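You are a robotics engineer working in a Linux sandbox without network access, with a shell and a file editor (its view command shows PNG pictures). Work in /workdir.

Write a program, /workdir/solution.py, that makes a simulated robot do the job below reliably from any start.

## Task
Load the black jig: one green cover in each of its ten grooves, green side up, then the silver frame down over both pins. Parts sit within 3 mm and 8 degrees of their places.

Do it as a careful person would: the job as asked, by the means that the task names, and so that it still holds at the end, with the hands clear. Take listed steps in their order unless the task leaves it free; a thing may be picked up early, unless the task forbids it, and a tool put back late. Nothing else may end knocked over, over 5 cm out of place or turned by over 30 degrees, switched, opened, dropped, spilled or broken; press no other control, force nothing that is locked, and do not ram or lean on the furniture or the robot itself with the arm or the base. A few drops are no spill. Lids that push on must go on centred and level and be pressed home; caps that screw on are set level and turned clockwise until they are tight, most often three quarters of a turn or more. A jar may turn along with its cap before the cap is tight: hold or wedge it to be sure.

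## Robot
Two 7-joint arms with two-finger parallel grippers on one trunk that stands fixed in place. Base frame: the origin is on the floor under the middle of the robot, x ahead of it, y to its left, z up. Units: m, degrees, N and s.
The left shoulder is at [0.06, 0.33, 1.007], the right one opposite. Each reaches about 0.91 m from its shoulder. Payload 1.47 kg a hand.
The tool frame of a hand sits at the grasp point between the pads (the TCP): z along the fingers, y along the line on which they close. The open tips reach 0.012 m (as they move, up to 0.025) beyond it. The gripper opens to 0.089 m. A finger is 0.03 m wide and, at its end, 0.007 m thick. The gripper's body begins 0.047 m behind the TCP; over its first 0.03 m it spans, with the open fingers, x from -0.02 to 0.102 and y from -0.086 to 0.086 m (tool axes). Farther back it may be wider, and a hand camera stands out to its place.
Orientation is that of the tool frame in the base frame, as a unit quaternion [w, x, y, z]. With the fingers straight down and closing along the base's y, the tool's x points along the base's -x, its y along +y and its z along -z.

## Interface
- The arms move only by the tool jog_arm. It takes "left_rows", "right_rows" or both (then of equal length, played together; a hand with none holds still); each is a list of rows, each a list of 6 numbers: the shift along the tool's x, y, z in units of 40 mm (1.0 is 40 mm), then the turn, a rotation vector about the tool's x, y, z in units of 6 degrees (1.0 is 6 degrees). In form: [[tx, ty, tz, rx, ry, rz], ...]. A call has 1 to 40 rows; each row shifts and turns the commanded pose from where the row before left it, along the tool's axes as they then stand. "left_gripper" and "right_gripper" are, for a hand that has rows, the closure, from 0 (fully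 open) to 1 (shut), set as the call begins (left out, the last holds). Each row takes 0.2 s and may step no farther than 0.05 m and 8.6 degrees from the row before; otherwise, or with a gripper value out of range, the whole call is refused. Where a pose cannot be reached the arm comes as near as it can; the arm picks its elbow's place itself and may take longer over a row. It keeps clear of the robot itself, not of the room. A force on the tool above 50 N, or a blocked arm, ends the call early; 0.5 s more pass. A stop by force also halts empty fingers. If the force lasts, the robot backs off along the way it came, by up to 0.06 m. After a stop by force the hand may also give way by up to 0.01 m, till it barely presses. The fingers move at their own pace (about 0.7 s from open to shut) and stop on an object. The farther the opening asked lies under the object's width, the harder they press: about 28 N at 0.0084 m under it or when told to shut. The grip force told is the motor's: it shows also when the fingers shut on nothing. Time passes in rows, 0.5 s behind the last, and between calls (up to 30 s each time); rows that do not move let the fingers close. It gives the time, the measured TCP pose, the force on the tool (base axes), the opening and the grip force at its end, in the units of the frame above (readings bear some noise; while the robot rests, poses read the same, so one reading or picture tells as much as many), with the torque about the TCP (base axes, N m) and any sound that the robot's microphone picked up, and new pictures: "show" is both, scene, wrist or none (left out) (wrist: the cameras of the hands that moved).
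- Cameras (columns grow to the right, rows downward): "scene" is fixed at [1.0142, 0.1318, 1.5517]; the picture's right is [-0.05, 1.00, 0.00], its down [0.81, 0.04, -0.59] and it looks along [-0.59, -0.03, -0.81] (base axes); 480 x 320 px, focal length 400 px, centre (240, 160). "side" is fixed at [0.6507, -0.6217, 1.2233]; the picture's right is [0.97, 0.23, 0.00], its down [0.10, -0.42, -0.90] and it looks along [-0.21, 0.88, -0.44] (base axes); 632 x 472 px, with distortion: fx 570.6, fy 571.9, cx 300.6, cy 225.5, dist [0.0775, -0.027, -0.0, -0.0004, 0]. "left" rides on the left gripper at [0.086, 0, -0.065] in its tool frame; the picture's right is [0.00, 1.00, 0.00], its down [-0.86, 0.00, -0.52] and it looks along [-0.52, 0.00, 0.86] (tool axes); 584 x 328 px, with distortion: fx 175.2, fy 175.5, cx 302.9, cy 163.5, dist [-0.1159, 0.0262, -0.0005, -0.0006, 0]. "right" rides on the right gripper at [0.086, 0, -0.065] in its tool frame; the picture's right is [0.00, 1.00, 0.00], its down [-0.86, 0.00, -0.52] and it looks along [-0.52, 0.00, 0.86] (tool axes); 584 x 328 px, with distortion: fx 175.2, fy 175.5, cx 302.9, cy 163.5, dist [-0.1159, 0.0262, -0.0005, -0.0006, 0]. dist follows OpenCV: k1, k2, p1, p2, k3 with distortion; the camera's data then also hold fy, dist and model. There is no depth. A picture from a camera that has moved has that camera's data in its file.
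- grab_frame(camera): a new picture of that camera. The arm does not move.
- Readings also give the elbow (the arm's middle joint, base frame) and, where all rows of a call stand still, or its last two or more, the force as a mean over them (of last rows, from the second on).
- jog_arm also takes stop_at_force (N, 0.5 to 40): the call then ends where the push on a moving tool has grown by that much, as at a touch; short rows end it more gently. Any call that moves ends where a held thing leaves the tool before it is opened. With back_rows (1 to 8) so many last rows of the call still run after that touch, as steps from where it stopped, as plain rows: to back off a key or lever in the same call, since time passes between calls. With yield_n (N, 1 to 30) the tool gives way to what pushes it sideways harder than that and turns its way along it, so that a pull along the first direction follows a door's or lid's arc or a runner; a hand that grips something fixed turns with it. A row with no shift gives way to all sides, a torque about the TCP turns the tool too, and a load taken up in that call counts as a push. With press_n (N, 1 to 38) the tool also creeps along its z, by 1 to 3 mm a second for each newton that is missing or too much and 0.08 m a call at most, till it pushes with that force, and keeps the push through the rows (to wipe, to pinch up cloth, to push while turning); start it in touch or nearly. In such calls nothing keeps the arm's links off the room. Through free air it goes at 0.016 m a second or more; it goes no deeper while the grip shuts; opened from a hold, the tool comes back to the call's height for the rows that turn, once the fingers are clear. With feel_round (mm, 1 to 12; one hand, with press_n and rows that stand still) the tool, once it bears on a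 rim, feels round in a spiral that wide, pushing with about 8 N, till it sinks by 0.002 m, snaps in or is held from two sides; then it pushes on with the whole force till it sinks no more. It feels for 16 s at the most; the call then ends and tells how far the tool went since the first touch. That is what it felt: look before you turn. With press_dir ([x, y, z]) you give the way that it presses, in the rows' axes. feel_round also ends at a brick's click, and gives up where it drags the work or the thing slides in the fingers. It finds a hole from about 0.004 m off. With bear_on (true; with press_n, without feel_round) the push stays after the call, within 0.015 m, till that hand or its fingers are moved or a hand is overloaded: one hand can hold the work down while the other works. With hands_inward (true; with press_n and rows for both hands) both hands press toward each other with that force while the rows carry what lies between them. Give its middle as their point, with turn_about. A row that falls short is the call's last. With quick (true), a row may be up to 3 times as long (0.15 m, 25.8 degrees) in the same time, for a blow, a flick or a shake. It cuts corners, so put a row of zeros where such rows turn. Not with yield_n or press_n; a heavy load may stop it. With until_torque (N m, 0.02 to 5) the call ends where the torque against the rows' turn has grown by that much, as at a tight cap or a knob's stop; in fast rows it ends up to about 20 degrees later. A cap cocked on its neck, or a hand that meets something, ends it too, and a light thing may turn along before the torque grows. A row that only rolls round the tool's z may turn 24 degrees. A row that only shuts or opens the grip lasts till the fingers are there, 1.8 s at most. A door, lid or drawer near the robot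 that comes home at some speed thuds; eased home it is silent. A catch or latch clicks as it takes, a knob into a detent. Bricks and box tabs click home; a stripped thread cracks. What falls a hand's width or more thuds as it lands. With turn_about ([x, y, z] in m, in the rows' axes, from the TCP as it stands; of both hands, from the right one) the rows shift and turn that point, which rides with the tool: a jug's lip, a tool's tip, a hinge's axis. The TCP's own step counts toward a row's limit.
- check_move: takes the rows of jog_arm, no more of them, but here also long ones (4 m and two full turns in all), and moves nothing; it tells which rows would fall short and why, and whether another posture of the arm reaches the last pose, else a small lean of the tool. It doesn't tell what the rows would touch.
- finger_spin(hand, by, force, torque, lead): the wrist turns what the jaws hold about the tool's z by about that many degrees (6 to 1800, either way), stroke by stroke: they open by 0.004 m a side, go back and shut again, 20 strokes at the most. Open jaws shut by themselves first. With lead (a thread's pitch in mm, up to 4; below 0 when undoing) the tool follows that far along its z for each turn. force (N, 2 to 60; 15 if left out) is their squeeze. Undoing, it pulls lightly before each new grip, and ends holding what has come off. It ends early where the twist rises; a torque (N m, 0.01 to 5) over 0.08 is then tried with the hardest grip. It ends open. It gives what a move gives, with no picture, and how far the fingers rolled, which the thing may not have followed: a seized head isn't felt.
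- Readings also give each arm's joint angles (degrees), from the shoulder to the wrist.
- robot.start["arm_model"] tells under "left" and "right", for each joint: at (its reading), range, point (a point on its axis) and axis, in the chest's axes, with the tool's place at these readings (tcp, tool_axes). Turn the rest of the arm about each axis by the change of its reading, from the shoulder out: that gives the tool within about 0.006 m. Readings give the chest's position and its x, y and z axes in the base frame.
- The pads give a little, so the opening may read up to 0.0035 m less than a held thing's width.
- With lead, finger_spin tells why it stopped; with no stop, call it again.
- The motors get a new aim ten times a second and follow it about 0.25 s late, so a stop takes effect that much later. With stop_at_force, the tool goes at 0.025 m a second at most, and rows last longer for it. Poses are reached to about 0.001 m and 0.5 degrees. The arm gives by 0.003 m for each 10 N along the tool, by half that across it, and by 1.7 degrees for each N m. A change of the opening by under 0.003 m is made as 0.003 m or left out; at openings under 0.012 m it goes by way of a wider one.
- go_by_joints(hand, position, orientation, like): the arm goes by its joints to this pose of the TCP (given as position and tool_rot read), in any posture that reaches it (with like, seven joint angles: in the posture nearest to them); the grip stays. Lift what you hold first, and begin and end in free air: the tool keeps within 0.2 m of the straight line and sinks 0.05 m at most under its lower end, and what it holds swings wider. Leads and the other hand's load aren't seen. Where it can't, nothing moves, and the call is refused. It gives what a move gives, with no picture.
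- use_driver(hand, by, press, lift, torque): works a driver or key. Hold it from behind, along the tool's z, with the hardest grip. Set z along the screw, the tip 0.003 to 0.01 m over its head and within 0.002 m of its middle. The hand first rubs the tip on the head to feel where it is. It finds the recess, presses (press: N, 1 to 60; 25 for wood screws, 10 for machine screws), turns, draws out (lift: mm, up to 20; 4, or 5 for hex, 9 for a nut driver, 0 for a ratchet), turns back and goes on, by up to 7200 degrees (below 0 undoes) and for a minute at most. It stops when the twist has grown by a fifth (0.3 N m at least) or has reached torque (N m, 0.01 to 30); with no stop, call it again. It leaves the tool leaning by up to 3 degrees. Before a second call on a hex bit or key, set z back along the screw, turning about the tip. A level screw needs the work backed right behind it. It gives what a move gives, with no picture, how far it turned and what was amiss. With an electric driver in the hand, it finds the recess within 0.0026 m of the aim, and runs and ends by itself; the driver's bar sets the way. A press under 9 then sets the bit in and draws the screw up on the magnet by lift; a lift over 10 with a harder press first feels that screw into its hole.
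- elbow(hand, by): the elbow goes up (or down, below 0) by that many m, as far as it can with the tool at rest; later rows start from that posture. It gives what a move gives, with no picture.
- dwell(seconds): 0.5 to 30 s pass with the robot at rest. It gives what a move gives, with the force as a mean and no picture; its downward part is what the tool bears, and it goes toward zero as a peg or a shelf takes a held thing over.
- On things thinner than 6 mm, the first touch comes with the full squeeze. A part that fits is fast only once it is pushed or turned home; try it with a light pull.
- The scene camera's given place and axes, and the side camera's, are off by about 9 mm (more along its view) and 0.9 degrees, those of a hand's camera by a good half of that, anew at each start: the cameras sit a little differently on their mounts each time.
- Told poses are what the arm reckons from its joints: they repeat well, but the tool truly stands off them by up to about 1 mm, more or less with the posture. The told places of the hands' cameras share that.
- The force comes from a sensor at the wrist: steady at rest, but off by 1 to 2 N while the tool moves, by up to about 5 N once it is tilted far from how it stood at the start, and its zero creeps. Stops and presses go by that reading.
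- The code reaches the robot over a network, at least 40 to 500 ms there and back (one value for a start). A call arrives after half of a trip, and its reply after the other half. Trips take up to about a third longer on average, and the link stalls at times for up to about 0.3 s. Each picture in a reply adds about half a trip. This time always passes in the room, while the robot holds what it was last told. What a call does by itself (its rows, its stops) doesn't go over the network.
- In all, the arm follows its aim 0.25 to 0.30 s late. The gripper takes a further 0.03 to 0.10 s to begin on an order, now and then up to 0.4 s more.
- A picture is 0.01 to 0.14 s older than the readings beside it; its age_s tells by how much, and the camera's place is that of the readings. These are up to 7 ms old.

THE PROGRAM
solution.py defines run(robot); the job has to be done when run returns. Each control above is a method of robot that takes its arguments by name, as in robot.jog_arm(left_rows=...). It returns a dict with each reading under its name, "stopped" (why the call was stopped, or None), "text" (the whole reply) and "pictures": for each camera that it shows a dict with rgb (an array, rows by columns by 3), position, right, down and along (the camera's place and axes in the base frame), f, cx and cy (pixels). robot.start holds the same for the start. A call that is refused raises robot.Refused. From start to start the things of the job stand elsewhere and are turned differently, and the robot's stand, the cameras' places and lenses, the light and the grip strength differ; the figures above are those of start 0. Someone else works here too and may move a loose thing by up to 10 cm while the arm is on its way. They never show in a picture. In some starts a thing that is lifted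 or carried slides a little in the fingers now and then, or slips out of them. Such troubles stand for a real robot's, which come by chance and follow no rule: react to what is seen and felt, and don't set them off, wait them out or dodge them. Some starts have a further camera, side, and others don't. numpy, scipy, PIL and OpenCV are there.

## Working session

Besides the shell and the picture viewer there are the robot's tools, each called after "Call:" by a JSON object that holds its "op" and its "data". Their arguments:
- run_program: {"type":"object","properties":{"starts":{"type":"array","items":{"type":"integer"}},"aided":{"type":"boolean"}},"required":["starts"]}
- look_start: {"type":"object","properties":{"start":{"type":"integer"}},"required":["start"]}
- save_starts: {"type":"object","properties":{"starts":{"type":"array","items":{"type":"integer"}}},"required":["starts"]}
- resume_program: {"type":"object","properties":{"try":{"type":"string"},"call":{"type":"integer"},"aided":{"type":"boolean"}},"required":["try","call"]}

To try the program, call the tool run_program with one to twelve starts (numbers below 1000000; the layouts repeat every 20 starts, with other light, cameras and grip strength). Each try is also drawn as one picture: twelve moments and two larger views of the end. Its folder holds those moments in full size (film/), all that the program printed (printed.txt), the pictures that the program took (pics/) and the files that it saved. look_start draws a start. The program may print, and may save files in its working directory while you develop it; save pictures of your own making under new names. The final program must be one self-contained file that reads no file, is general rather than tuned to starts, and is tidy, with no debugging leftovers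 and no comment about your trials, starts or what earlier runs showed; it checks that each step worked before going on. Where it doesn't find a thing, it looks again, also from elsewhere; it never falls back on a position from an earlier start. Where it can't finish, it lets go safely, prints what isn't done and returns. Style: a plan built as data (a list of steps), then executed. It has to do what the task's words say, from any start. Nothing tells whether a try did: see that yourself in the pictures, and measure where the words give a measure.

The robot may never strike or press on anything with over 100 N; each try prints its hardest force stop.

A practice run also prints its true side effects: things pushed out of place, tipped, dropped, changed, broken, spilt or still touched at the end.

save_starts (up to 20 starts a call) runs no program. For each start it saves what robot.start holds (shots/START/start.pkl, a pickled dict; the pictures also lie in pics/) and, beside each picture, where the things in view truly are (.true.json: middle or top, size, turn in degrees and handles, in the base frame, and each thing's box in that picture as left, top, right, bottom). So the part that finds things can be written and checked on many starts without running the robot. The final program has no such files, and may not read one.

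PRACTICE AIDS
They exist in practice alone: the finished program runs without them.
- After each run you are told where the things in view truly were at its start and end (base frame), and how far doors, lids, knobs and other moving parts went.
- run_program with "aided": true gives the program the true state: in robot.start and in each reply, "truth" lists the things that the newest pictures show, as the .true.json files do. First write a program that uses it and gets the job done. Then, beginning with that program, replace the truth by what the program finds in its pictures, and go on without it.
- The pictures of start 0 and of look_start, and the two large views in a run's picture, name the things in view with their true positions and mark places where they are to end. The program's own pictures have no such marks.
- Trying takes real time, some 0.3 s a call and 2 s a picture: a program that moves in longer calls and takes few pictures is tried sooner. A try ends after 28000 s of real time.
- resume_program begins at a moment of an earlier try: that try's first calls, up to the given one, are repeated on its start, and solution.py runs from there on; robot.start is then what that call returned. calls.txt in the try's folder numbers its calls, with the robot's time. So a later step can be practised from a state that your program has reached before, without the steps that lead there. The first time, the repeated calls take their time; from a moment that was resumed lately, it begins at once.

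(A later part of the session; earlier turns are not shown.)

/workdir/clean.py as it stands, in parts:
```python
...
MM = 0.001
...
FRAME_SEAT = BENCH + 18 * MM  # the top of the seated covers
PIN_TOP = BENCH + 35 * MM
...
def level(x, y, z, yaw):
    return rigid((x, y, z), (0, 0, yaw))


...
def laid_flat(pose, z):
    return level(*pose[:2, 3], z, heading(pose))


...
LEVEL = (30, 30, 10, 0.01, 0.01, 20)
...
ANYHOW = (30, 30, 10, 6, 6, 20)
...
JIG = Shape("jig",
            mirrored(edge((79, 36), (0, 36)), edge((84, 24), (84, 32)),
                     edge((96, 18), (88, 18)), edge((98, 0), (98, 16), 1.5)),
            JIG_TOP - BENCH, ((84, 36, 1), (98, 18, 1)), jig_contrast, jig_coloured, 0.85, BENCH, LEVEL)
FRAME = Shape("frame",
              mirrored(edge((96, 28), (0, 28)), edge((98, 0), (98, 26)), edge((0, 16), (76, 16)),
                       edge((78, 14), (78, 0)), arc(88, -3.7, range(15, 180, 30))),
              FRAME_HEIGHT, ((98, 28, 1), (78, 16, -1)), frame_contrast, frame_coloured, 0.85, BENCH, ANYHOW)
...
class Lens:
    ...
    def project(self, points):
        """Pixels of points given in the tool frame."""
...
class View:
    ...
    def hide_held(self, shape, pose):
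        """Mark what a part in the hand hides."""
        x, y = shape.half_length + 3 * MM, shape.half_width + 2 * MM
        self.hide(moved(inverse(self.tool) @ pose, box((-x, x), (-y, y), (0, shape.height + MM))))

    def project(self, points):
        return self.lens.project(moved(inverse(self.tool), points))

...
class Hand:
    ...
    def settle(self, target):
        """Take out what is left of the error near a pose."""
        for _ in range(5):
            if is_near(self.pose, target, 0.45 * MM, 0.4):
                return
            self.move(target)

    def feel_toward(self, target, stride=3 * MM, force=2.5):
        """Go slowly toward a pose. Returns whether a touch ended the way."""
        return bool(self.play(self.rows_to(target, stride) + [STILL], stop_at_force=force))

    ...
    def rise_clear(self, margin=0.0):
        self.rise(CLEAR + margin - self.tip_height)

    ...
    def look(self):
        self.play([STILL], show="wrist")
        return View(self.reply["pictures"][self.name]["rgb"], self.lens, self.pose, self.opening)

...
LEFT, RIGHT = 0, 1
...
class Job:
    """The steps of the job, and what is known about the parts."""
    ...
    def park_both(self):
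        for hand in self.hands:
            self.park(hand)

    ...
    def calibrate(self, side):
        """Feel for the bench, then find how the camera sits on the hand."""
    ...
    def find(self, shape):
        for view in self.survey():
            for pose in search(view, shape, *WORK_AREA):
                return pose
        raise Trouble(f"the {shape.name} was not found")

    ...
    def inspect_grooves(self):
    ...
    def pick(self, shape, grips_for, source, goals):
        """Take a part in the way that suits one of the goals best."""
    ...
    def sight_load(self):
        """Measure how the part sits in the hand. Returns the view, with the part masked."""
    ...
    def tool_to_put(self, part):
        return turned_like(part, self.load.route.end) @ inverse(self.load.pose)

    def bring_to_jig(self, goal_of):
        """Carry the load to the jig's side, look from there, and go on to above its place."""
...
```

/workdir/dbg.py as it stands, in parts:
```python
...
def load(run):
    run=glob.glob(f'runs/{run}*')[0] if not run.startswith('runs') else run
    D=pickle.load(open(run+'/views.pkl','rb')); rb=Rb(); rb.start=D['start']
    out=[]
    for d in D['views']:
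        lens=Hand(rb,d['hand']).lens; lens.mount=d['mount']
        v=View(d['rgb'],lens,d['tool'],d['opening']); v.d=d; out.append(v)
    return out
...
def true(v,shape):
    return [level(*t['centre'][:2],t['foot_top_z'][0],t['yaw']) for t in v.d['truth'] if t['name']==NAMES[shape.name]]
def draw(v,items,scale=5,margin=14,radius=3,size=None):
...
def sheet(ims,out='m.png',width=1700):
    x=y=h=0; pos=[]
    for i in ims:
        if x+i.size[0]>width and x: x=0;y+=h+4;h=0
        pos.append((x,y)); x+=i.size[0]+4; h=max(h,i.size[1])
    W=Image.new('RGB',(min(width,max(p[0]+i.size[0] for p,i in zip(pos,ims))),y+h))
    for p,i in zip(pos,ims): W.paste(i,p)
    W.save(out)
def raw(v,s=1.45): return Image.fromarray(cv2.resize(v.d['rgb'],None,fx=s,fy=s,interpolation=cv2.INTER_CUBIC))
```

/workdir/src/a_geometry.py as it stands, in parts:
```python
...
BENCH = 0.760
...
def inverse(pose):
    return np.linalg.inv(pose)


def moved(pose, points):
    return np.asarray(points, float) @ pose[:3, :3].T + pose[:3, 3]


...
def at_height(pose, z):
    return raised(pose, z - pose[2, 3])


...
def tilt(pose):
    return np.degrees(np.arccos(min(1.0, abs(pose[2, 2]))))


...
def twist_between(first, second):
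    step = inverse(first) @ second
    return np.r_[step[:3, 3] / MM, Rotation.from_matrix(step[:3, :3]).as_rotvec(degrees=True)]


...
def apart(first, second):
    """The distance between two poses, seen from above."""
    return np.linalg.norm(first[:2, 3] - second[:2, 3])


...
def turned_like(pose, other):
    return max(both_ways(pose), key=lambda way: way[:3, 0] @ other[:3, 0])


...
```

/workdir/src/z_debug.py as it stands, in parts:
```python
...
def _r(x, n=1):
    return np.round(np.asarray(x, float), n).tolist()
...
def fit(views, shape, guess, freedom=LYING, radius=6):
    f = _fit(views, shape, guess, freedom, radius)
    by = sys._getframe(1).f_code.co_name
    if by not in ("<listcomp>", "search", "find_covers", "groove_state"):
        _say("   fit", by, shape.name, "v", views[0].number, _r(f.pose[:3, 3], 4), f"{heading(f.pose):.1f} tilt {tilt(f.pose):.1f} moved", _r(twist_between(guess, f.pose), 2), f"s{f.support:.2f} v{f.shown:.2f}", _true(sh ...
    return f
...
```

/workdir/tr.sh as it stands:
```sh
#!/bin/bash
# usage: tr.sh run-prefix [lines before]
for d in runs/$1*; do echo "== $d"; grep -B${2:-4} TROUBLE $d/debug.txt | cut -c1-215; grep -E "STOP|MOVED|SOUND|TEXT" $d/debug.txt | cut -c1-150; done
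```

Call:
{"op": "run_program", "data": {"starts": [27,24,31,32], "aided": true}}

```text
start 27: the program ran to its end; ended at 568 s after 331 calls; force stops 0; side effects: none; picture: runs/012_start27/film.png
truly, at the start (base frame, m): black grooved jig middle [0.65, 0.03, 0.777], turned -90.0 degrees; green cover middle [0.524, 0.075, 0.774], turned 5.0 degrees; green cover middle [0.525, 0.035, 0.774], turned 7.0 degrees; green cover middle [0.528, -0.005, 0.774], turned 7.0 degrees; green cover middle [0.532, -0.046, 0.774], turned 4.0 degrees; green cover middle [0.534, -0.086, 0.774], turned 2.0 degrees; green cover middle [0.539, -0.126, 0.774], turned 4.0 degrees; green cover middle [0.541, -0.166, 0.774], turned 7.0 degrees; green cover middle [0.544, -0.205, 0.774], turned 4.0 degrees; green cover middle [0.547, -0.245, 0.774], turned 2.0 degrees; green cover middle [0.551, -0.286, 0.774], turned 2.0 degrees; hold-down frame middle [0.696, -0.224, 0.764], turned -80.0 degrees; ribbed cover rest middle [0.537, -0.106, 0.766], turned -86.0 degrees
truly, at the end (base frame, m): black grooved jig middle [0.65, 0.03, 0.777], turned -90.0 degrees; green cover middle [0.649, 0.097, 0.776], turned 0.0 degrees; green cover middle [0.651, 0.082, 0.776], turned 1.0 degrees; green cover middle [0.649, 0.067, 0.776], turned 0.0 degrees; green cover middle [0.651, 0.052, 0.776], turned 1.0 degrees; green cover middle [0.65, 0.037, 0.776], turned -1.0 degrees; green cover middle [0.651, 0.023, 0.776], turned 0.0 degrees; green cover middle [0.651, 0.008, 0.776], turned -1.0 degrees; green cover middle [0.649, -0.007, 0.776], turned 0.0 degrees; green cover middle [0.652, -0.022, 0.776], turned 0.0 degrees; green cover middle [0.65, -0.037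, 0.776], turned 0.0 degrees; hold-down frame middle [0.65, 0.029, 0.782], turned 90.0 degrees
truly, parts that move: roller wheel turns from 0 (shut) to 360 (open) degrees: 0.4 at the start, 0.4 to 0.4 on the way, 0.4 at the end; press ram slides from 0 (shut) to 28 (open) mm: 0 at the start, 0 to 0 on the way, 0 at the end; press lever turns from 0 (shut) to 80 (open) degrees: -0 at the start, -0 to -0 on the way, -0 at the end; clear key slides from 0 (shut) to 2 (open) mm: -0 at the start, -0 to -0 on the way, -0 at the end; plus-one key slides from 0 (shut) to 2 (open) mm: -0 at the start, -0 to -0 on the way, -0 at the end
put the frame over the pins: the frame did not go down over the pins
Done: ten covers are seated and the frame is down over both pins.

start 24: the program ran to its end; ended at 505 s after 314 calls; force stops 0; side effects: none; picture: runs/012_start24/film.png
truly, at the start (base frame, m): black grooved jig middle [0.65, 0.08, 0.777], turned -90.0 degrees; green cover middle [0.559, 0.117, 0.774], turned -1.0 degrees; green cover middle [0.557, 0.077, 0.774], turned 1.0 degrees; green cover middle [0.556, 0.037, 0.774], turned 1.0 degrees; green cover middle [0.556, -0.004, 0.774], turned -1.0 degrees; green cover middle [0.555, -0.044, 0.774], turned -3.0 degrees; green cover middle [0.556, -0.085, 0.774], turned -1.0 degrees; green cover middle [0.554, -0.125, 0.774], turned 2.0 degrees; green cover middle [0.553, -0.163, 0.774], turned -1.0 degrees; green cover middle [0.553, -0.204, 0.774], turned -3.0 degrees; green cover middle [0.553, -0.245, 0.774], turned -3.0 degrees; hold-down frame middle [0.676, -0.148, 0.764], turned -115.0 degrees; ribbed cover rest middle [0.555, -0.064, 0.766], turned -91.0 degrees; hand roller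 middle [0.76, 0.112, 0.772], turned -90.0 degrees; roller wheel middle [0.76, 0.05, 0.775], turned to 0.4 degrees (shut 0.0, open 360.0); plastic cover middle [0.748, 0.33, 0.776], turned -90.0 degrees
truly, at the end (base frame, m): black grooved jig middle [0.651, 0.08, 0.777], turned -90.0 degrees; green cover middle [0.65, 0.146, 0.776], turned 0.0 degrees; green cover middle [0.651, 0.132, 0.776], turned 0.0 degrees; green cover middle [0.651, 0.117, 0.776], turned 0.0 degrees; green cover middle [0.651, 0.102, 0.776], turned 0.0 degrees; green cover middle [0.652, 0.087, 0.776], turned 1.0 degrees; green cover middle [0.651, 0.073, 0.776], turned 1.0 degrees; green cover middle [0.651, 0.058, 0.776], turned 0.0 degrees; green cover middle [0.651, 0.043, 0.776], turned 0.0 degrees; green cover middle [0.652, 0.028, 0.776], turned 0.0 degrees; green cover middle [0.651, 0.013, 0.776], turned 0.0 degrees; hold-down frame middle [0.651, 0.08, 0.782], turned -90.0 degrees
truly, parts that move: roller wheel turns from 0 (shut) to 360 (open) degrees: 0.4 at the start, 0.4 to 0.4 on the way, 0.4 at the end; press lever turns from 0 (shut) to 80 (open) degrees: -0 at the start, -0 to -0 on the way, -0 at the end; press ram slides from 0 (shut) to 28 (open) mm: 0 at the start, 0 to 0 on the way, 0 at the end; clear key slides from 0 (shut) to 2 (open) mm: -0 at the start, -0 to -0 on the way, -0 at the end; plus-one key slides from 0 (shut) to 2 (open) mm: -0 at the start, -0 to -0 on the way, -0 at the end
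Done: ten covers are seated and the frame is down over both pins.

start 31: the program ran to its end; ended at 503 s after 311 calls; force stops 0; side effects: none; picture: runs/012_start31/film.png
truly, at the start (base frame, m): black grooved jig middle [0.7, 0.13, 0.777], turned -90.0 degrees; green cover middle [0.611, 0.201, 0.774], turned -4.0 degrees; green cover middle [0.607, 0.161, 0.774], turned -2.0 degrees; green cover middle [0.603, 0.121, 0.774], turned -2.0 degrees; green cover middle [0.601, 0.08, 0.774], turned -4.0 degrees; green cover middle [0.598, 0.04, 0.774], turned -7.0 degrees; green cover middle [0.596, 0.0, 0.774], turned -4.0 degrees; green cover middle [0.592, -0.04, 0.774], turned -2.0 degrees; green cover middle [0.589, -0.078, 0.774], turned -5.0 degrees; green cover middle [0.586, -0.119, 0.774], turned -6.0 degrees; green cover middle [0.584, -0.159, 0.774], turned -7.0 degrees; hold-down frame middle [0.702, -0.084, 0.764], turned -91.0 degrees; ribbed cover rest middle [0.597, 0.021, 0.766], turned -95.0 degrees
truly, at the end (base frame, m): black grooved jig middle [0.7, 0.13, 0.777], turned -90.0 degrees; green cover middle [0.7, 0.197, 0.776], turned 0.0 degrees; green cover middle [0.701, 0.182, 0.776], turned 0.0 degrees; green cover middle [0.7, 0.167, 0.776], turned -1.0 degrees; green cover middle [0.701, 0.152, 0.776], turned -1.0 degrees; green cover middle [0.699, 0.138, 0.776], turned 1.0 degrees; green cover middle [0.699, 0.123, 0.776], turned 0.0 degrees; green cover middle [0.699, 0.108, 0.776], turned 0.0 degrees; green cover middle [0.699, 0.093, 0.776], turned 0.0 degrees; green cover middle [0.699, 0.078, 0.776], turned 0.0 degrees; green cover middle [0.699, 0.063, 0.776], turned 0.0 degrees; hold-down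 frame middle [0.701, 0.129, 0.782], turned -90.0 degrees
truly, parts that move: roller wheel turns from 0 (shut) to 360 (open) degrees: 0.4 at the start, 0.4 to 0.4 on the way, 0.4 at the end; press ram slides from 0 (shut) to 28 (open) mm: 0 at the start, 0 to 0 on the way, 0 at the end; press lever turns from 0 (shut) to 80 (open) degrees: -0 at the start, -0 to -0 on the way, -0 at the end; clear key slides from 0 (shut) to 2 (open) mm: -0 at the start, -0 to -0 on the way, -0 at the end; plus-one key slides from 0 (shut) to 2 (open) mm: -0 at the start, -0 to -0 on the way, -0 at the end
Done: ten covers are seated and the frame is down over both pins.

start 32: the program ran to its end; ended at 758 s after 427 calls; force stops 0; side effects: none; picture: runs/012_start32/film.png
truly, at the start (base frame, m): black grooved jig middle [0.7, 0.03, 0.777], turned -90.0 degrees; green cover middle [0.601, 0.068, 0.774], turned 1.0 degrees; green cover middle [0.599, 0.028, 0.774], turned 3.0 degrees; green cover middle [0.6, -0.012, 0.774], turned 3.0 degrees; green cover middle [0.601, -0.053, 0.774], turned 0.0 degrees; green cover middle [0.601, -0.093, 0.774], turned -2.0 degrees; green cover middle [0.602, -0.134, 0.774], turned 0.0 degrees; green cover middle [0.602, -0.174, 0.774], turned 3.0 degrees; green cover middle [0.602, -0.213, 0.774], turned 0.0 degrees; green cover middle [0.603, -0.253, 0.774], turned -1.0 degrees; green cover middle [0.604, -0.294, 0.774], turned -2.0 degrees; hold-down frame middle [0.71, -0.2, 0.764], turned -90.0 degrees; ribbed cover rest middle [0.602, -0.113, 0.766], turned -90.0 degrees; hand roller middle [0.81, 0.062, 0.772], turned -90.0 degrees; roller wheel middle [0.81, 0.0, 0.775], turned to 0.4 degrees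 (shut 0.0, open 360.0)
truly, at the end (base frame, m): black grooved jig middle [0.701, 0.03, 0.777], turned -90.0 degrees; green cover middle [0.7, 0.097, 0.776], turned 0.0 degrees; green cover middle [0.702, 0.082, 0.776], turned 0.0 degrees; green cover middle [0.701, 0.067, 0.776], turned 1.0 degrees; green cover middle [0.7, 0.052, 0.776], turned 0.0 degrees; green cover middle [0.701, 0.038, 0.776], turned 0.0 degrees; green cover middle [0.7, 0.023, 0.776], turned 0.0 degrees; green cover middle [0.701, 0.008, 0.776], turned 0.0 degrees; green cover middle [0.701, -0.007, 0.776], turned 1.0 degrees; green cover middle [0.701, -0.022, 0.776], turned 0.0 degrees; green cover middle [0.702, -0.036, 0.776], turned 1.0 degrees; hold-down frame middle [0.701, 0.031, 0.782], turned -90.0 degrees
truly, parts that move: roller wheel turns from 0 (shut) to 360 (open) degrees: 0.4 at the start, 0.4 to 0.4 on the way, 0.4 at the end; press ram slides from 0 (shut) to 28 (open) mm: 0 at the start, 0 to 0 on the way, 0 at the end; press lever turns from 0 (shut) to 80 (open) degrees: -0 at the start, -0 to -0 on the way, -0 at the end; clear key slides from 0 (shut) to 2 (open) mm: -0 at the start, -0 to -0 on the way, -0 at the end; plus-one key slides from 0 (shut) to 2 (open) mm: -0 at the start, -0 to -0 on the way, -0 at the end; top small drawer unit drawer slides from 0 (shut) to 315 (open) mm: 0 at the start, 0 to 0 on the way, 0 at the end
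calibrate the right hand: the right camera's pictures of the frame do not agree
put the frame over the pins: the frame did not go down over the pins
put the frame over the pins: the jig is out of the right hand's reach
Done: ten covers are seated and the frame is down over both pins.
```

```bash
cd /workdir && ./tr.sh 012_start27 9; ./tr.sh 012_start32 9; tail -22 runs/012_start32/debug.txt | cut -c1-200
```

```text
== runs/012_start27
[428s c271] DO pick frame  [0.697, -0.222, 0.76] 
[440s c275] look 60 right sight [0.696, -0.222, 0.825] yaw -80 lean 0 w 0.0724 F 0.0 [-13.3, 48.1, 33.5, 77.7, -27.4, 62.5, 104.0]
[440s c275]    fit sight frame v 60 [0.6963, -0.2235, 0.76] -80.1 tilt 0.0 moved [-0.05, 0.02, -0.0, -0.0, 0.0, -0.01] s0.88 v1.00 err [0.3, 0.5, -0.0] -0.1 tilt 0
[457s c282] look 61 right sight_load [0.58, 0.03, 0.826] yaw 90 lean 0 w 0.056 F 23.2 [-4.3, 58.7, 61.1, 80.2, -52.2, 71.4, -28.5]
[457s c282]    fit sight_load frame v 61 [0.5806, 0.0306, 0.8025] 89.6 tilt 0.9 moved [0.27, -0.18, -0.07, -0.82, 0.06, -0.03] s0.82 v0.68 err [0.6, -0.4, 0.5] -0.4 tilt 0
[457s c282]    fit follow_jig jig v 61 [0.6514, 0.0299, 0.76] 89.4 tilt 0.0 moved [-0.1, -1.53, -0.0, -0.0, -0.0, -0.68] s0.77 v0.45 err [1.4, -0.1, 0.0] -0.6 tilt 0
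[459s c284] look 62 right sight_load [0.652, 0.031, 0.827] yaw 90 lean 1 w 0.056 F 24.0 [7.5, 68.0, 55.9, 52.5, -50.9, 79.9, -40.5]
[459s c284]    fit sight_load frame v 62 [0.6516, 0.0308, 0.8029] 89.8 tilt 0.5 moved [0.01, -0.03, -0.02, 0.54, -0.01, -0.0] s0.86 v0.68 err [0.6, -0.2, -0.1] -0.2 tilt 1
[466s c290] STOP right [0.6518, 0.0301, 0.8179] tip 0.7957 [-0.8, 0.0, 0.4] 0.056 stopped in row 7 (right hand): the force on the tool changed by as much as was asked; the commanded pose now lies on the row's line, 
[466s c290] TROUBLE the frame did not go down over the pins
[30s c8] STOP right [0.6253, -0.2413, 0.7879] tip 0.7599 [0.0, -0.1, 0.6] 0.0128 stopped in row 12 (right hand): the force on the tool changed by as m
[79s c31] STOP left [0.5771, 0.1321, 0.7878] tip 0.7598 [0.4, 0.2, -0.3] 0.0136 stopped in row 11 (left hand): the force on the tool changed by as muc
[466s c290] STOP right [0.6518, 0.0301, 0.8179] tip 0.7957 [-0.8, 0.0, 0.4] 0.056 stopped in row 7 (right hand): the force on the tool changed by as m
[478s c293] MOVED hold-down frame [1.0, 0.0, -43.0, 0.0]
== runs/012_start32
[36s c12] look 1 right look_at [0.612, -0.332, 0.825] yaw -0 lean 18 w 0.0888 F 0.0 [5.6, 18.2, -5.5, 126.1, 4.2, 17.8, -3.2]
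[39s c14] look 2 right look_at [0.641, -0.219, 0.891] yaw 11 lean 26 w 0.0888 F 0.1 [12.3, 14.6, -1.5, 122.4, 1.3, 17.0, -1.2]
[42s c16] look 3 right look_at [0.668, -0.186, 0.847] yaw -24 lean 8 w 0.0888 F 0.1 [23.2, 32.9, -10.2, 94.3, 0.4, 47.0, 38.6]
[45s c18] look 4 right look_at [0.712, -0.207, 0.824] yaw -54 lean 14 w 0.0888 F 0.1 [28.5, 44.4, -19.4, 81.4, 0.4, 50.7, 69.2]
[49s c20] look 5 right look_at [0.687, -0.212, 0.826] yaw 16 lean 20 w 0.0888 F 0.2 [4.9, 30.8, 5.8, 107.0, -2.2, 22.4, -4.6]
[52s c21] MOVED hold-down frame [-21.0, -63.0, 0.0, -1.0]
[52s c22] look 6 right look_at [0.711, -0.205, 0.824] yaw 76 lean 14 w 0.0888 F 0.1 [-11.3, 45.9, 25.6, 81.2, -6.4, 51.2, -65.8]
[55s c24] look 7 right look_at [0.678, -0.239, 0.848] yaw 46 lean 8 w 0.0888 F 0.1 [-6.8, 33.5, 16.7, 94.3, -5.7, 47.2, -35.6]
[55s c24] TRI frame 6 [-14.73, 3.76, -7.48] [-0.27, -0.92, -2.03] misfit 13.49 [0.6941, -0.2018, 0.76] 91.9 tilt 0.0 err [5.1, 61.2, 0.0] 2.9 tilt 0
[55s c24] TROUBLE the right camera's pictures of the frame do not agree
--
[516s c313] DO pick frame  [0.689, -0.263, 0.76] 
[526s c316] look 68 right sight [0.688, -0.263, 0.831] yaw 89 lean 20 w 0.0724 F 0.1 [-153.9, -46.1, 142.7, 82.9, 50.5, 68.2, -115.3]
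[526s c316]    fit sight frame v 68 [0.6893, -0.2635, 0.76] 88.9 tilt 0.0 moved [0.05, -0.04, -0.0, 0.0, -0.0, -0.0] s0.62 v1.00 err [0.3, -0.5, -0.0] -0.1 tilt 0
[544s c327] look 69 right sight_load [0.63, 0.031, 0.831] yaw 90 lean 20 w 0.056 F 28.0 [-126.5, -48.4, 142.7, 81.1, 54.5, 58.7, -91.6]
[544s c327]    fit sight_load frame v 69 [0.6304, 0.0294, 0.8035] 90.4 tilt 1.3 moved [-0.6, -0.15, 0.45, -0.65, 0.12, 0.4] s0.75 v0.70 err [0.4, -0.6, 0.5] -0.6 tilt 1
[544s c327]    fit follow_jig jig v 69 [0.7015, 0.0291, 0.76] 90.1 tilt 0.0 moved [-1.06, -1.31, 0.0, -0.0, 0.0, 0.24] s0.75 v0.41 err [1.5, -0.9, 0.0] 0.1 tilt 0
[546s c329] look 70 right sight_load [0.702, 0.031, 0.83] yaw 89 lean 20 w 0.056 F 27.6 [-140.4, -64.8, 144.1, 49.5, 54.4, 71.2, -83.8]
[546s c329]    fit sight_load frame v 70 [0.7016, 0.0292, 0.8028] 89.9 tilt 1.1 moved [0.01, 0.04, 0.02, 0.96, -0.07, 0.04] s0.84 v0.70 err [0.6, -0.8, -0.2] -0.1 tilt 1
[554s c335] STOP right [0.701, 0.0307, 0.819] tip 0.7931 [-0.7, -1.1, -1.0] 0.056 stopped in row 9 (right hand): the force on the tool changed by as much as was asked; the commanded pose now lies on the row's line, 
[554s c335] TROUBLE the frame did not go down over the pins
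--
[597s c354] TRI frame 3 [0.0, 0.0, 0.0] [0.0, 0.0, -0.0] misfit 0.16 [0.689, -0.2637, 0.76] 88.7 tilt 0.1 err [0.0, -0.7, -0.0] -0.3 tilt 0
[610s c358] look 76 left look_at [0.645, 0.03, 0.823] yaw -0 lean 18 w 0.0888 F 0.0 [2.9, 41.1, 32.0, 94.0, -44.9, 41.3, 57.5]
[610s c358]    fit follow_jig jig v 76 [0.7003, 0.0303, 0.76] 89.8 tilt 0.0 moved [0.77, -0.11, 0.0, 0.0, -0.0, 0.1] s0.79 v1.00 err [0.3, 0.3, 0.0] -0.2 tilt 0
[610s c358] DO pick frame  [0.689, -0.261, 0.76] 
[624s c363] look 77 right sight [0.69, -0.236, 0.83] yaw 88 lean 20 w 0.0721 F 0.1 [-145.3, -51.3, 131.5, 81.8, 60.3, 73.0, -115.9]
[624s c363]    fit sight frame v 77 [0.6891, -0.2635, 0.76] 88.6 tilt 0.0 moved [0.05, -0.0, -0.0, 0.0, 0.0, -0.01] s0.65 v1.00 err [0.1, -0.5, -0.0] -0.4 tilt 0
[642s c374] look 78 right sight_load [0.631, 0.058, 0.83] yaw 90 lean 20 w 0.056 F 27.4 [-121.2, -54.7, 133.9, 75.9, 62.0, 63.8, -90.3]
[642s c374]    fit sight_load frame v 78 [0.6309, 0.03, 0.8025] 89.4 tilt 3.0 moved [-0.9, -0.1, 0.06, -2.54, -0.0, -0.29] s0.75 v0.50 err [-0.1, -1.0, 0.5] -0.6 tilt 1
[642s c374]    fit follow_jig jig v 78 [0.7016, 0.0288, 0.76] 90.1 tilt 0.0 moved [-1.47, -1.34, 0.0, -0.0, 0.0, 0.22] s0.74 v0.34 err [1.6, -1.2, 0.0] 0.1 tilt 0
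[642s c374] TROUBLE the jig is out of the right hand's reach
[31s c8] STOP right [0.6632, -0.3313, 0.7877] tip 0.7597 [0.5, -0.2, 0.3] 0.0128 stopped in row 11 (right hand): the force on the tool changed by as m
[52s c21] MOVED hold-down frame [-21.0, -63.0, 0.0, -1.0]
[78s c30] STOP right [0.5356, -0.3261, 0.7878] tip 0.7598 [0.3, -0.4, -0.5] 0.0136 stopped in row 10 (right hand): the force on the tool changed by as
[128s c53] STOP left [0.6374, 0.1271, 0.7876] tip 0.7596 [-0.1, 0.6, 0.8] 0.0136 stopped in row 12 (left hand): the force on the tool changed by as mu
[554s c335] STOP right [0.701, 0.0307, 0.819] tip 0.7931 [-0.7, -1.1, -1.0] 0.056 stopped in row 9 (right hand): the force on the tool changed by as m
[563s c338] MOVED hold-down frame [1.0, 0.0, -44.0, 0.0]
[563s c338] STOP right [0.6887, -0.2615, 0.7875] tip 0.7616 [-0.6, -1.2, -1.1] 0.056 stopped in row 23 (right hand): the force on the tool changed by 
[650s c376] MOVED hold-down frame [0.0, 0.0, -42.0, 0.0]
[650s c376] STOP right [0.6915, -0.2369, 0.7883] tip 0.7624 [-0.8, -0.5, 0.3] 0.056 stopped in row 23 (right hand): the force on the tool changed by a
[650s c376] MOVED hold-down frame [0.0, 0.0, -42.0, 0.0]
[650s c376] STOP right [0.6915, -0.2369, 0.7883] tip 0.7624 [-0.8, -0.5, 0.3] 0.056 stopped in row 23 (right hand): the force on the tool changed by as much as was asked; the commanded pose now lies o
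[653s c378] DO frame_has_landed
[663s c382] look 79 left look_at [0.599, 0.02, 0.949] yaw 0 lean 24 w 0.0888 F 0.0 [-12.7, 27.1, 54.2, 102.6, -48.6, 50.0, 63.5]
[663s c382] DO examine frame [0.69, -0.262, 0.76]
[674s c386] look 80 right look_at [0.692, -0.263, 0.827] yaw -59 lean 14 w 0.0888 F 0.1 [-120.3, -74.8, 99.1, 86.6, 66.1, 70.5, 36.2]
[678s c388] look 81 right look_at [0.666, -0.267, 0.825] yaw 11 lean 20 w 0.0888 F 0.0 [-114.6, -59.8, 106.4, 107.9, 81.1, 53.9, -52.5]
[681s c390] look 82 right look_at [0.691, -0.26, 0.825] yaw 71 lean 14 w 0.0888 F 0.1 [-134.5, -58.9, 115.2, 86.3, 69.6, 73.3, -103.1]
[681s c390] TRI frame 3 [0.0, -0.0, 0.0] [0.0, -0.0, -0.0] misfit 0.15 [0.6898, -0.2645, 0.7603] 88.6 tilt 0.3 err [-0.2, -0.5, 0.3] -0.4 tilt 0
[688s c392] look 83 right look_at [0.438, -0.021, 0.951] yaw 0 lean 24 w 0.0888 F 0.1 [-49.6, -68.7, 75.6, 128.0, 64.8, 63.7, -0.2]
[697s c395] look 84 left look_at [0.647, 0.027, 0.826] yaw -0 lean 18 w 0.0888 F 0.0 [1.0, 42.1, 34.9, 93.4, -47.2, 42.4, 58.8]
[697s c395]    fit follow_jig jig v 84 [0.7005, 0.0299, 0.76] 89.7 tilt 0.0 moved [1.79, 0.33, -0.0, 0.0, 0.0, -0.17] s0.75 v1.00 err [0.5, -0.1, -0.0] -0.3 tilt 0
[697s c395] DO pick frame  [0.69, -0.262, 0.76] 
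[710s c400] look 85 right sight [0.69, -0.287, 0.829] yaw 88 lean 20 w 0.0721 F 0.1 [-37.4, 52.3, 49.5, 84.4, -20.2, 57.5, -78.8]
[710s c400]    fit sight frame v 85 [0.6898, -0.264, 0.76] 88.6 tilt 0.0 moved [-0.11, -0.0, -0.0, 0.0, -0.0, -0.01] s0.69 v1.00 err [-0.2, 0.0, -0.0] -0.4 tilt 0
[728s c411] look 86 right sight_load [0.629, 0.006, 0.829] yaw 90 lean 20 w 0.056 F 27.4 [-9.1, 51.0, 47.1, 86.9, -22.6, 46.6, -52.6]
[728s c411]    fit sight_load frame v 86 [0.6292, 0.0291, 0.8017] 90.0 tilt 0.9 moved [-0.56, -0.02, -0.17, -0.99, 0.29, 0.25] s0.79 v0.93 err [0.2, 0.1, -0.3] 0.0 tilt 0
[728s c411]    fit follow_jig jig v 86 [0.7014, 0.0293, 0.76] 90.1 tilt 0.0 moved [-0.62, -0.89, 0.0, -0.0, -0.0, 0.36] s0.87 v0.46 err [1.4, -0.7, 0.0] 0.1 tilt 0
[730s c413] look 87 right sight_load [0.702, 0.006, 0.831] yaw 90 lean 20 w 0.056 F 27.7 [0.7, 64.1, 43.7, 57.3, -21.9, 61.0, -59.0]
[730s c413]    fit sight_load frame v 87 [0.7017, 0.0288, 0.8041] 90.1 tilt 0.9 moved [-0.03, 0.03, 0.16, 0.78, 0.07, 0.03] s0.88 v0.93 err [-0.3, -0.2, 1.1] 0.1 tilt 1
[753s c425] look 88 left look_at [0.647, 0.029, 0.825] yaw 0 lean 18 w 0.0888 F 0.0 [-0.5, 42.8, 36.9, 93.2, -49.3, 43.5, 59.9]
[753s c425]    fit frame_is_seated frame v 88 [0.7011, 0.0306, 0.7772] 89.9 tilt 0.3 moved [1.29, 0.27, -0.78, 0.33, 0.02, -0.2] s0.84 v1.00 err [0.1, -0.4, -0.8] -0.1 tilt 0
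```

```bash
cd /workdir && python - <<'E'
exec(open('/workdir/dbg.py').read())
a=load('012_start27'); b=load('012_start32')
def crop(v,p,r=16,s=12):
    c=v.project(np.array([p]))[0]; x,y=np.round(c).astype(int)
    im=v.d['rgb'][max(0,y-r):y+r,max(0,x-r):x+r]
    return Image.fromarray(cv2.resize(im,None,fx=s,fy=s,interpolation=cv2.INTER_CUBIC))
ims=[raw(a[61]),raw(a[62])]
for v in (a[62],b[70],a[61]):
    J=true(v,JIG)[0]
    p=min([moved(J,(s*0.088,0,0.035)) for s in (1,-1)],key=lambda p:np.linalg.norm(p-v.eye)); ims.append(crop(v,p))
v=a[4]
vs=[v for v in a if v.d['hand']=='left'][2:8]
v=vs[4]; J=true(v,JIG)[0]
ims.append(crop(v,max([moved(J,(s*0.088,0,0.028)) for s in (1,-1)],key=lambda p:np.linalg.norm(p-v.eye))))
sheet(ims)
E
```

```text
(no output)
```

View /workdir/m.png

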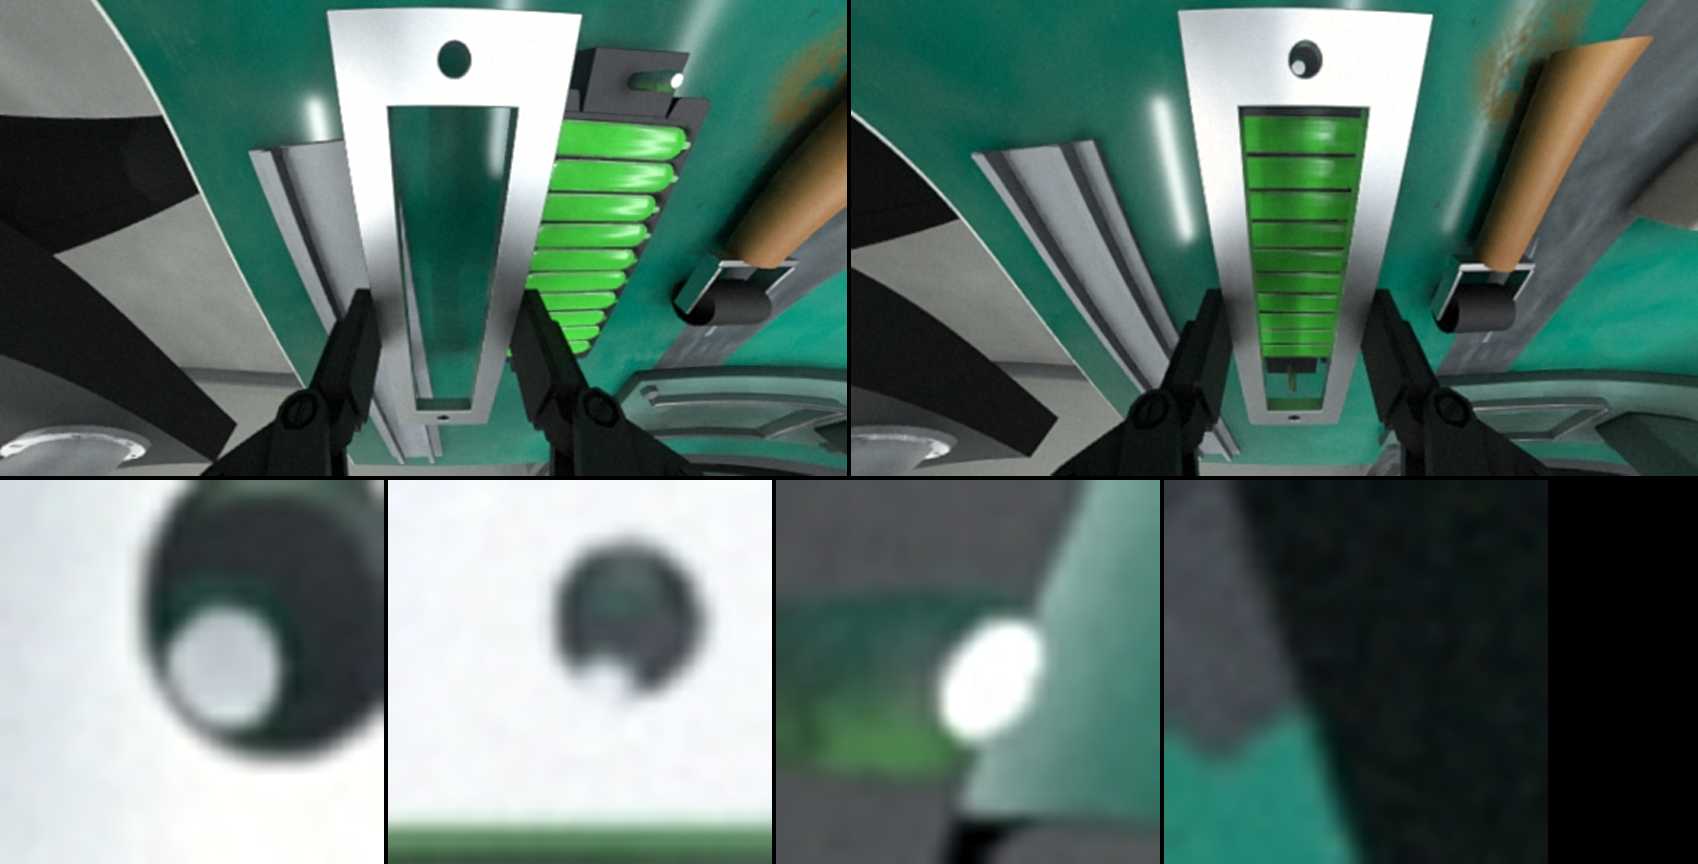

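```bash
cd /workdir && cat > t5.py <<'E'
exec(open('dbg.py').read())
import sys
np.set_printoptions(suppress=True,precision=1,linewidth=200)
for r in sorted(sum([glob.glob('runs/'+p+'*') for p in sys.argv[1:]],[])):
    vs=load(r)
    idx=[n for n,v in enumerate(vs) if v.d['by']=='sight_load' and abs(v.opening-0.056)<0.003]
    for n in idx:
        v=vs[n]
        if not true(v,JIG) or not true(v,FRAME): continue
        J=at_height(true(v,JIG)[0],BENCH)
        if apart(v.tool,J)<0.04: continue
        F=fit([v],FRAME,at_height(true(v,FRAME)[0],0.803),ANYHOW,7).pose
        v.hide_held(FRAME,F); J=turned_like(J,v.tool)
        # reference: last cover-time view by the same hand
        ref=[w for w in vs[:n] if w.d['hand']==v.d['hand'] and w.d['by']=='look_at' and apart(w.tool,J)<0.09 and w.tool[2,3]<0.83]
        R=fit([ref[-1]],JIG,J).pose if ref else J
        a=fit([v],JIG,J); b=fit([v],JIG,J,LEVEL)
        print(r[5:],n,v.d['hand'][0],f'lean {tilt(v.tool):.0f} side',(inverse(J)@v.tool)[1,3].round(3),'lying',twist_between(J,a.pose)[[0,1,5]],'level',twist_between(J,b.pose)[[0,1,2,5]],'ref',twist_between(J,R)[[0,1,5]] if ref else None, 'end',twist_between(J,turned_like(true(vs[-1],JIG)[0],J))[[0,1,5]] if true(vs[-1],JIG) else None)
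E
python t5.py 009 010 012; python - <<'E'
exec(open('/workdir/dbg.py').read())
ims=[]
for r,n in (('012_start27',61),('012_start32',69)):
    v=load(r)[n]; J=at_height(true(v,JIG)[0],BENCH); F=fit([v],FRAME,at_height(true(v,FRAME)[0],0.803),ANYHOW,7).pose; v.hide_held(FRAME,F)
    ims.append(draw(v,[(JIG,J)],scale=4))
sheet(ims)
E
```

```text
009_start8 68 l lean 0 side -0.07 lying [-0.4  0.3 -0.1] level [-0.6 -0.8  1.   0. ] ref [ 0.3 -0.2  0.1] end [0. 1. 0.]
010_start20 64 l lean 20 side -0.069 lying [0.3 0.2 0.3] level [0.3 0.1 0.1 0.3] ref [ 0.8 -0.   0.5] end [-0. -0. -0.]
010_start25 69 l lean 20 side -0.07 lying [0.1 0.3 0.7] level [ 0.1  0.4 -0.1  0.7] ref [0.6 0.1 0.8] end [0. 0. 0.]
010_start29 63 l lean 0 side -0.07 lying [ 0.2 -0.5 -0.3] level [ 0.2 -1.1  0.6 -0.3] ref [ 1.2 -0.8 -0.4] end [0. 0. 0.]
010_start30 63 l lean 20 side -0.07 lying [ 0.3  1.1 -0.4] level [ 0.   0.5  0.7 -0.2] ref [-0.4 -0.1 -0. ] end [0. 0. 0.]
012_start24 61 r lean 10 side 0.07 lying [ 0.3 -0.6  0.1] level [0.1 0.8 1.6 0.1] ref None end [ 0. -1.  0.]
012_start27 61 r lean 0 side 0.07 lying [-0.1 -1.4 -0.5] level [-0.4  1.1  2.3 -0.5] ref None end [0. 0. 0.]
012_start27 69 r lean 10 side 0.07 lying [ 0.  -0.8 -0.5] level [ 0.   0.3  1.2 -0.4] ref None end [0. 0. 0.]
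012_start32 69 r lean 20 side 0.07 lying [-0.9 -1.5  0. ] level [-1.2 -0.3  1.4 -0.1] ref None end [ 0. -1.  0.]
012_start32 78 r lean 20 side 0.069 lying [-1.2 -1.6  0.1] level [-1.2 -0.3  1.5 -0.2] ref None end [ 0. -1.  0.]
012_start32 86 r lean 20 side 0.071 lying [-0.7 -1.4  0.1] level [-1.1 -0.6  1.   0. ] ref None end [ 0. -1.  0.]
```

View /workdir/m.png

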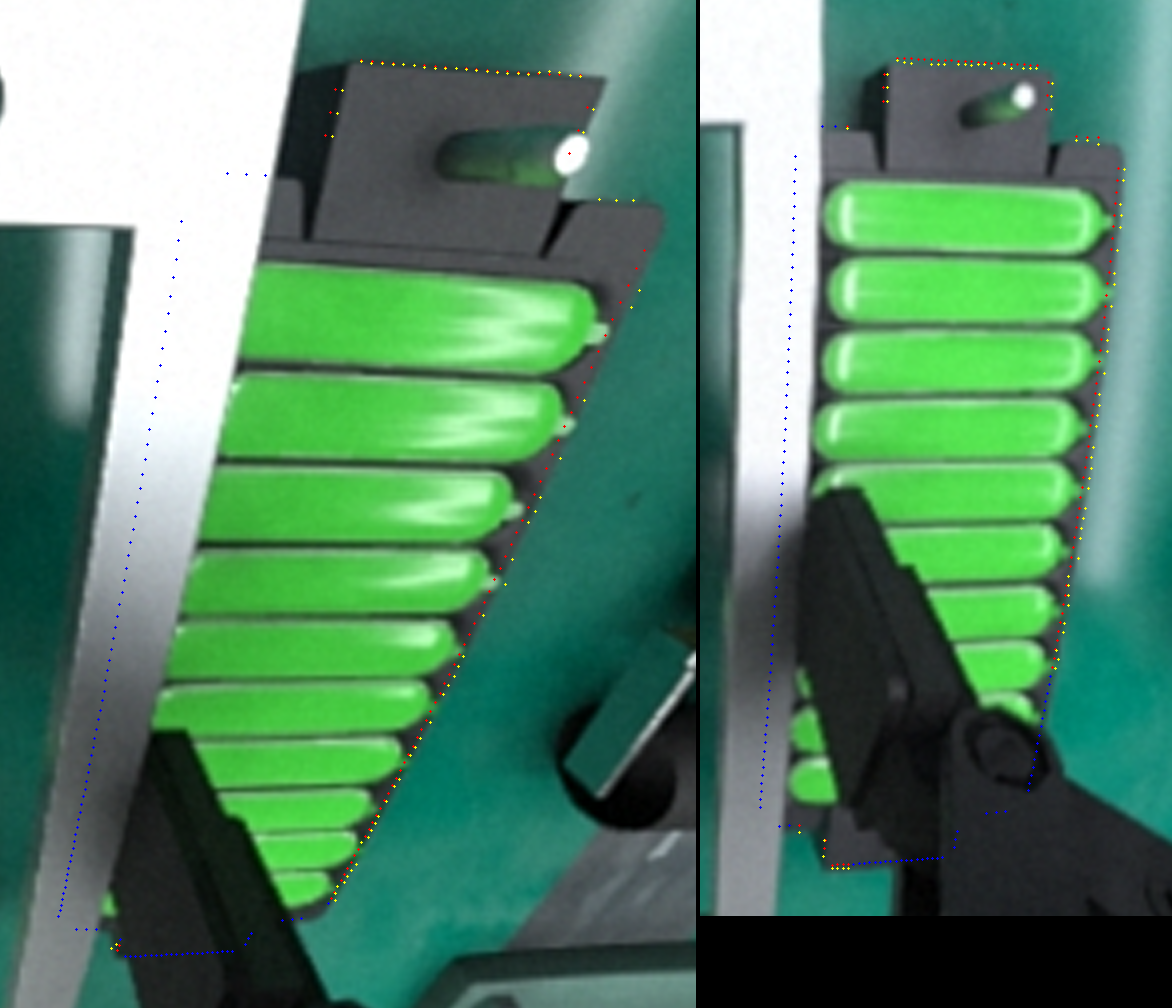

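```bash
cd /workdir && cat > src/x_pins.py <<'E'

def _run(robot):
    job = Job(robot); job.park_both(); job.calibrate(RIGHT); job.hands[LEFT].shoulder = job.hands[LEFT].shoulder + (-1, 0, 0)
    job.inspect_grooves(); close = job.jig
    seat = lambda jig: at_height(jig, FRAME_SEAT)
    hand = job.pick(FRAME, frame_grips, laid_flat(job.find(FRAME), BENCH), [seat(job.jig)])
    def truth(n): return [t for t in hand.reply["truth"] if t["name"] == n][0]
    for force, off in [(4,(0,0,0)),(4,(0,-1,0)),(4,(0,1,0)),(4,(0,-2,0)),(4,(0,2,0)),(7,(0,-2,0)),(7,(0,2,0)),(7,(0,-3,0)),(7,(0,3,0)),(7,(1.5,0,0)),(7,(-1.5,0,0)),(7,(0,0,1)),(7,(0,0,-1)),(4,(0,0,1)),(4,(0,0,-1))]:
        job.bring_to_jig(seat); job.sight_load()
        jig = job.jig @ level(off[0] * MM, off[1] * MM, 0, off[2])
        hand.settle(job.tool_to_put(at_height(jig, PIN_TOP + 3 * MM)))
        st = hand.feel_toward(job.tool_to_put(at_height(jig, FRAME_SEAT)), MM, force)
        z = (hand.pose @ job.load.pose)[2, 3]; hand.look(); f = truth("hold-down frame"); j = truth("black grooved jig")
        print(force, off, "aside-close", _r(twist_between(close, job.jig)[[0, 1, 5]]), st, round((z - PIN_TOP) * 1e3, 1), "tilt", f["tilt"], f["centre"], j["centre"][:2], j["yaw"])
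        hand.rise_clear()
E
cat clean.py src/z_debug.py src/x_pins.py > solution.py
```

```text
(no output)
```

Call:
{"op": "run_program", "data": {"starts": [27], "aided": true}}

```text
start 27: the program ran to its end; ended at 33 s after 12 calls; force stops 0; side effects: none; picture: runs/013_start27/film.png
truly, at the start (base frame, m): black grooved jig middle [0.65, 0.03, 0.777], turned -90.0 degrees; green cover middle [0.524, 0.075, 0.774], turned 5.0 degrees; green cover middle [0.525, 0.035, 0.774], turned 7.0 degrees; green cover middle [0.528, -0.005, 0.774], turned 7.0 degrees; green cover middle [0.532, -0.046, 0.774], turned 4.0 degrees; green cover middle [0.534, -0.086, 0.774], turned 2.0 degrees; green cover middle [0.539, -0.126, 0.774], turned 4.0 degrees; green cover middle [0.541, -0.166, 0.774], turned 7.0 degrees; green cover middle [0.544, -0.205, 0.774], turned 4.0 degrees; green cover middle [0.547, -0.245, 0.774], turned 2.0 degrees; green cover middle [0.551, -0.286, 0.774], turned 2.0 degrees; hold-down frame middle [0.696, -0.224, 0.764], turned -80.0 degrees; ribbed cover rest middle [0.537, -0.106, 0.766], turned -86.0 degrees
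truly, at the end (base frame, m): black grooved jig middle [0.65, 0.03, 0.777], turned -90.0 degrees; green cover middle [0.524, 0.075, 0.774], turned 5.0 degrees; green cover middle [0.525, 0.035, 0.774], turned 7.0 degrees; green cover middle [0.528, -0.005, 0.774], turned 7.0 degrees; green cover middle [0.532, -0.046, 0.774], turned 4.0 degrees; green cover middle [0.534, -0.086, 0.774], turned 2.0 degrees; green cover middle [0.539, -0.126, 0.774], turned 4.0 degrees; green cover middle [0.541, -0.166, 0.774], turned 7.0 degrees; green cover middle [0.544, -0.205, 0.774], turned 4.0 degrees; green cover middle [0.547, -0.245, 0.774], turned 2.0 degrees; green cover middle [0.551, -0.286, 0.774], turned 2.0 degrees; hold-down frame middle [0.635, -0.189, 0.764], turned -75.0 degrees; ribbed cover rest middle [0.537, -0.106, 0.766], turned -86.0 degrees; press ram middle [0.87, -0.18, 0.875], slid to 0.0 (shut 0.0, open 0.028); roller wheel middle [0.76, 0.0, 0.775], turned to 0.4 degrees (shut 0.0, open 360.0); hand roller middle [0.76, 0.063, 0.772], turned -90.0 degrees
truly, parts that move: roller wheel turns from 0 (shut) to 360 (open) degrees: 0.4 at the start, 0.4 to 0.4 on the way, 0.4 at the end; press ram slides from 0 (shut) to 28 (open) mm: 0 at the start, 0 to 0 on the way, 0 at the end; press lever turns from 0 (shut) to 80 (open) degrees: -0 at the start, -0 to -0 on the way, -0 at the end
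Traceback (most recent call last):
  File "solution.py", line 1290, in run
    _run(robot)
    ~~~~^^^^^^^
  File "solution.py", line 1297, in _run
    job = Job(robot); job.park_both(); job.calibrate(RIGHT); job.hands[LEFT].shoulder = job.hands[LEFT].shoulder + (-1, 0, 0)
                                       ~~~~~~~~~~~~~^^^^^^^
  File "solution.py", line 810, in calibrate
    self.feel_bench(hand, view, pose)
    ~~~~~~~~~~~~~~~^^^^^^^^^^^^^^^^^^
  File "solution.py", line 831, in feel_bench
    raise Trouble("the bench was not felt where it was seen")
<run_path>.Trouble: the bench was not felt where it was seen
```

```bash
cd /workdir && cut -c1-170 runs/013_start27/debug.txt | head; sed -i 's/job.park_both(); job.calibrate(RIGHT);/[carry_out(job, s, robot) for s in PLAN[:2]];/' src/x_pins.py && cat clean.py src/z_debug.py src/x_pins.py > solution.py
```

```text
[16s c4] look 0 right look_at [0.538, -0.1, 0.95] yaw 0 lean 24 w 0.0888 F 0.0 [18.4, 0.3, 10.0, 127.1, -20.7, 33.0, 43.7]
[27s c7] MOVED hold-down frame [-61.0, 35.0, 0.0, 5.0]
[28s c8] STOP right [0.6256, -0.2411, 0.7952] tip 0.7672 [0.0, 0.0, 0.8] 0.0128 stopped in row 3 (right hand): the force on the tool changed by as much as was asked; the 
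[33s c12] look 1 right look_at [0.573, -0.242, 0.825] yaw -0 lean 18 w 0.0888 F 0.1 [6.9, 13.6, 2.6, 132.6, -12.4, 16.6, 21.0]
[33s c12] TROUBLE the bench was not felt where it was seen
```

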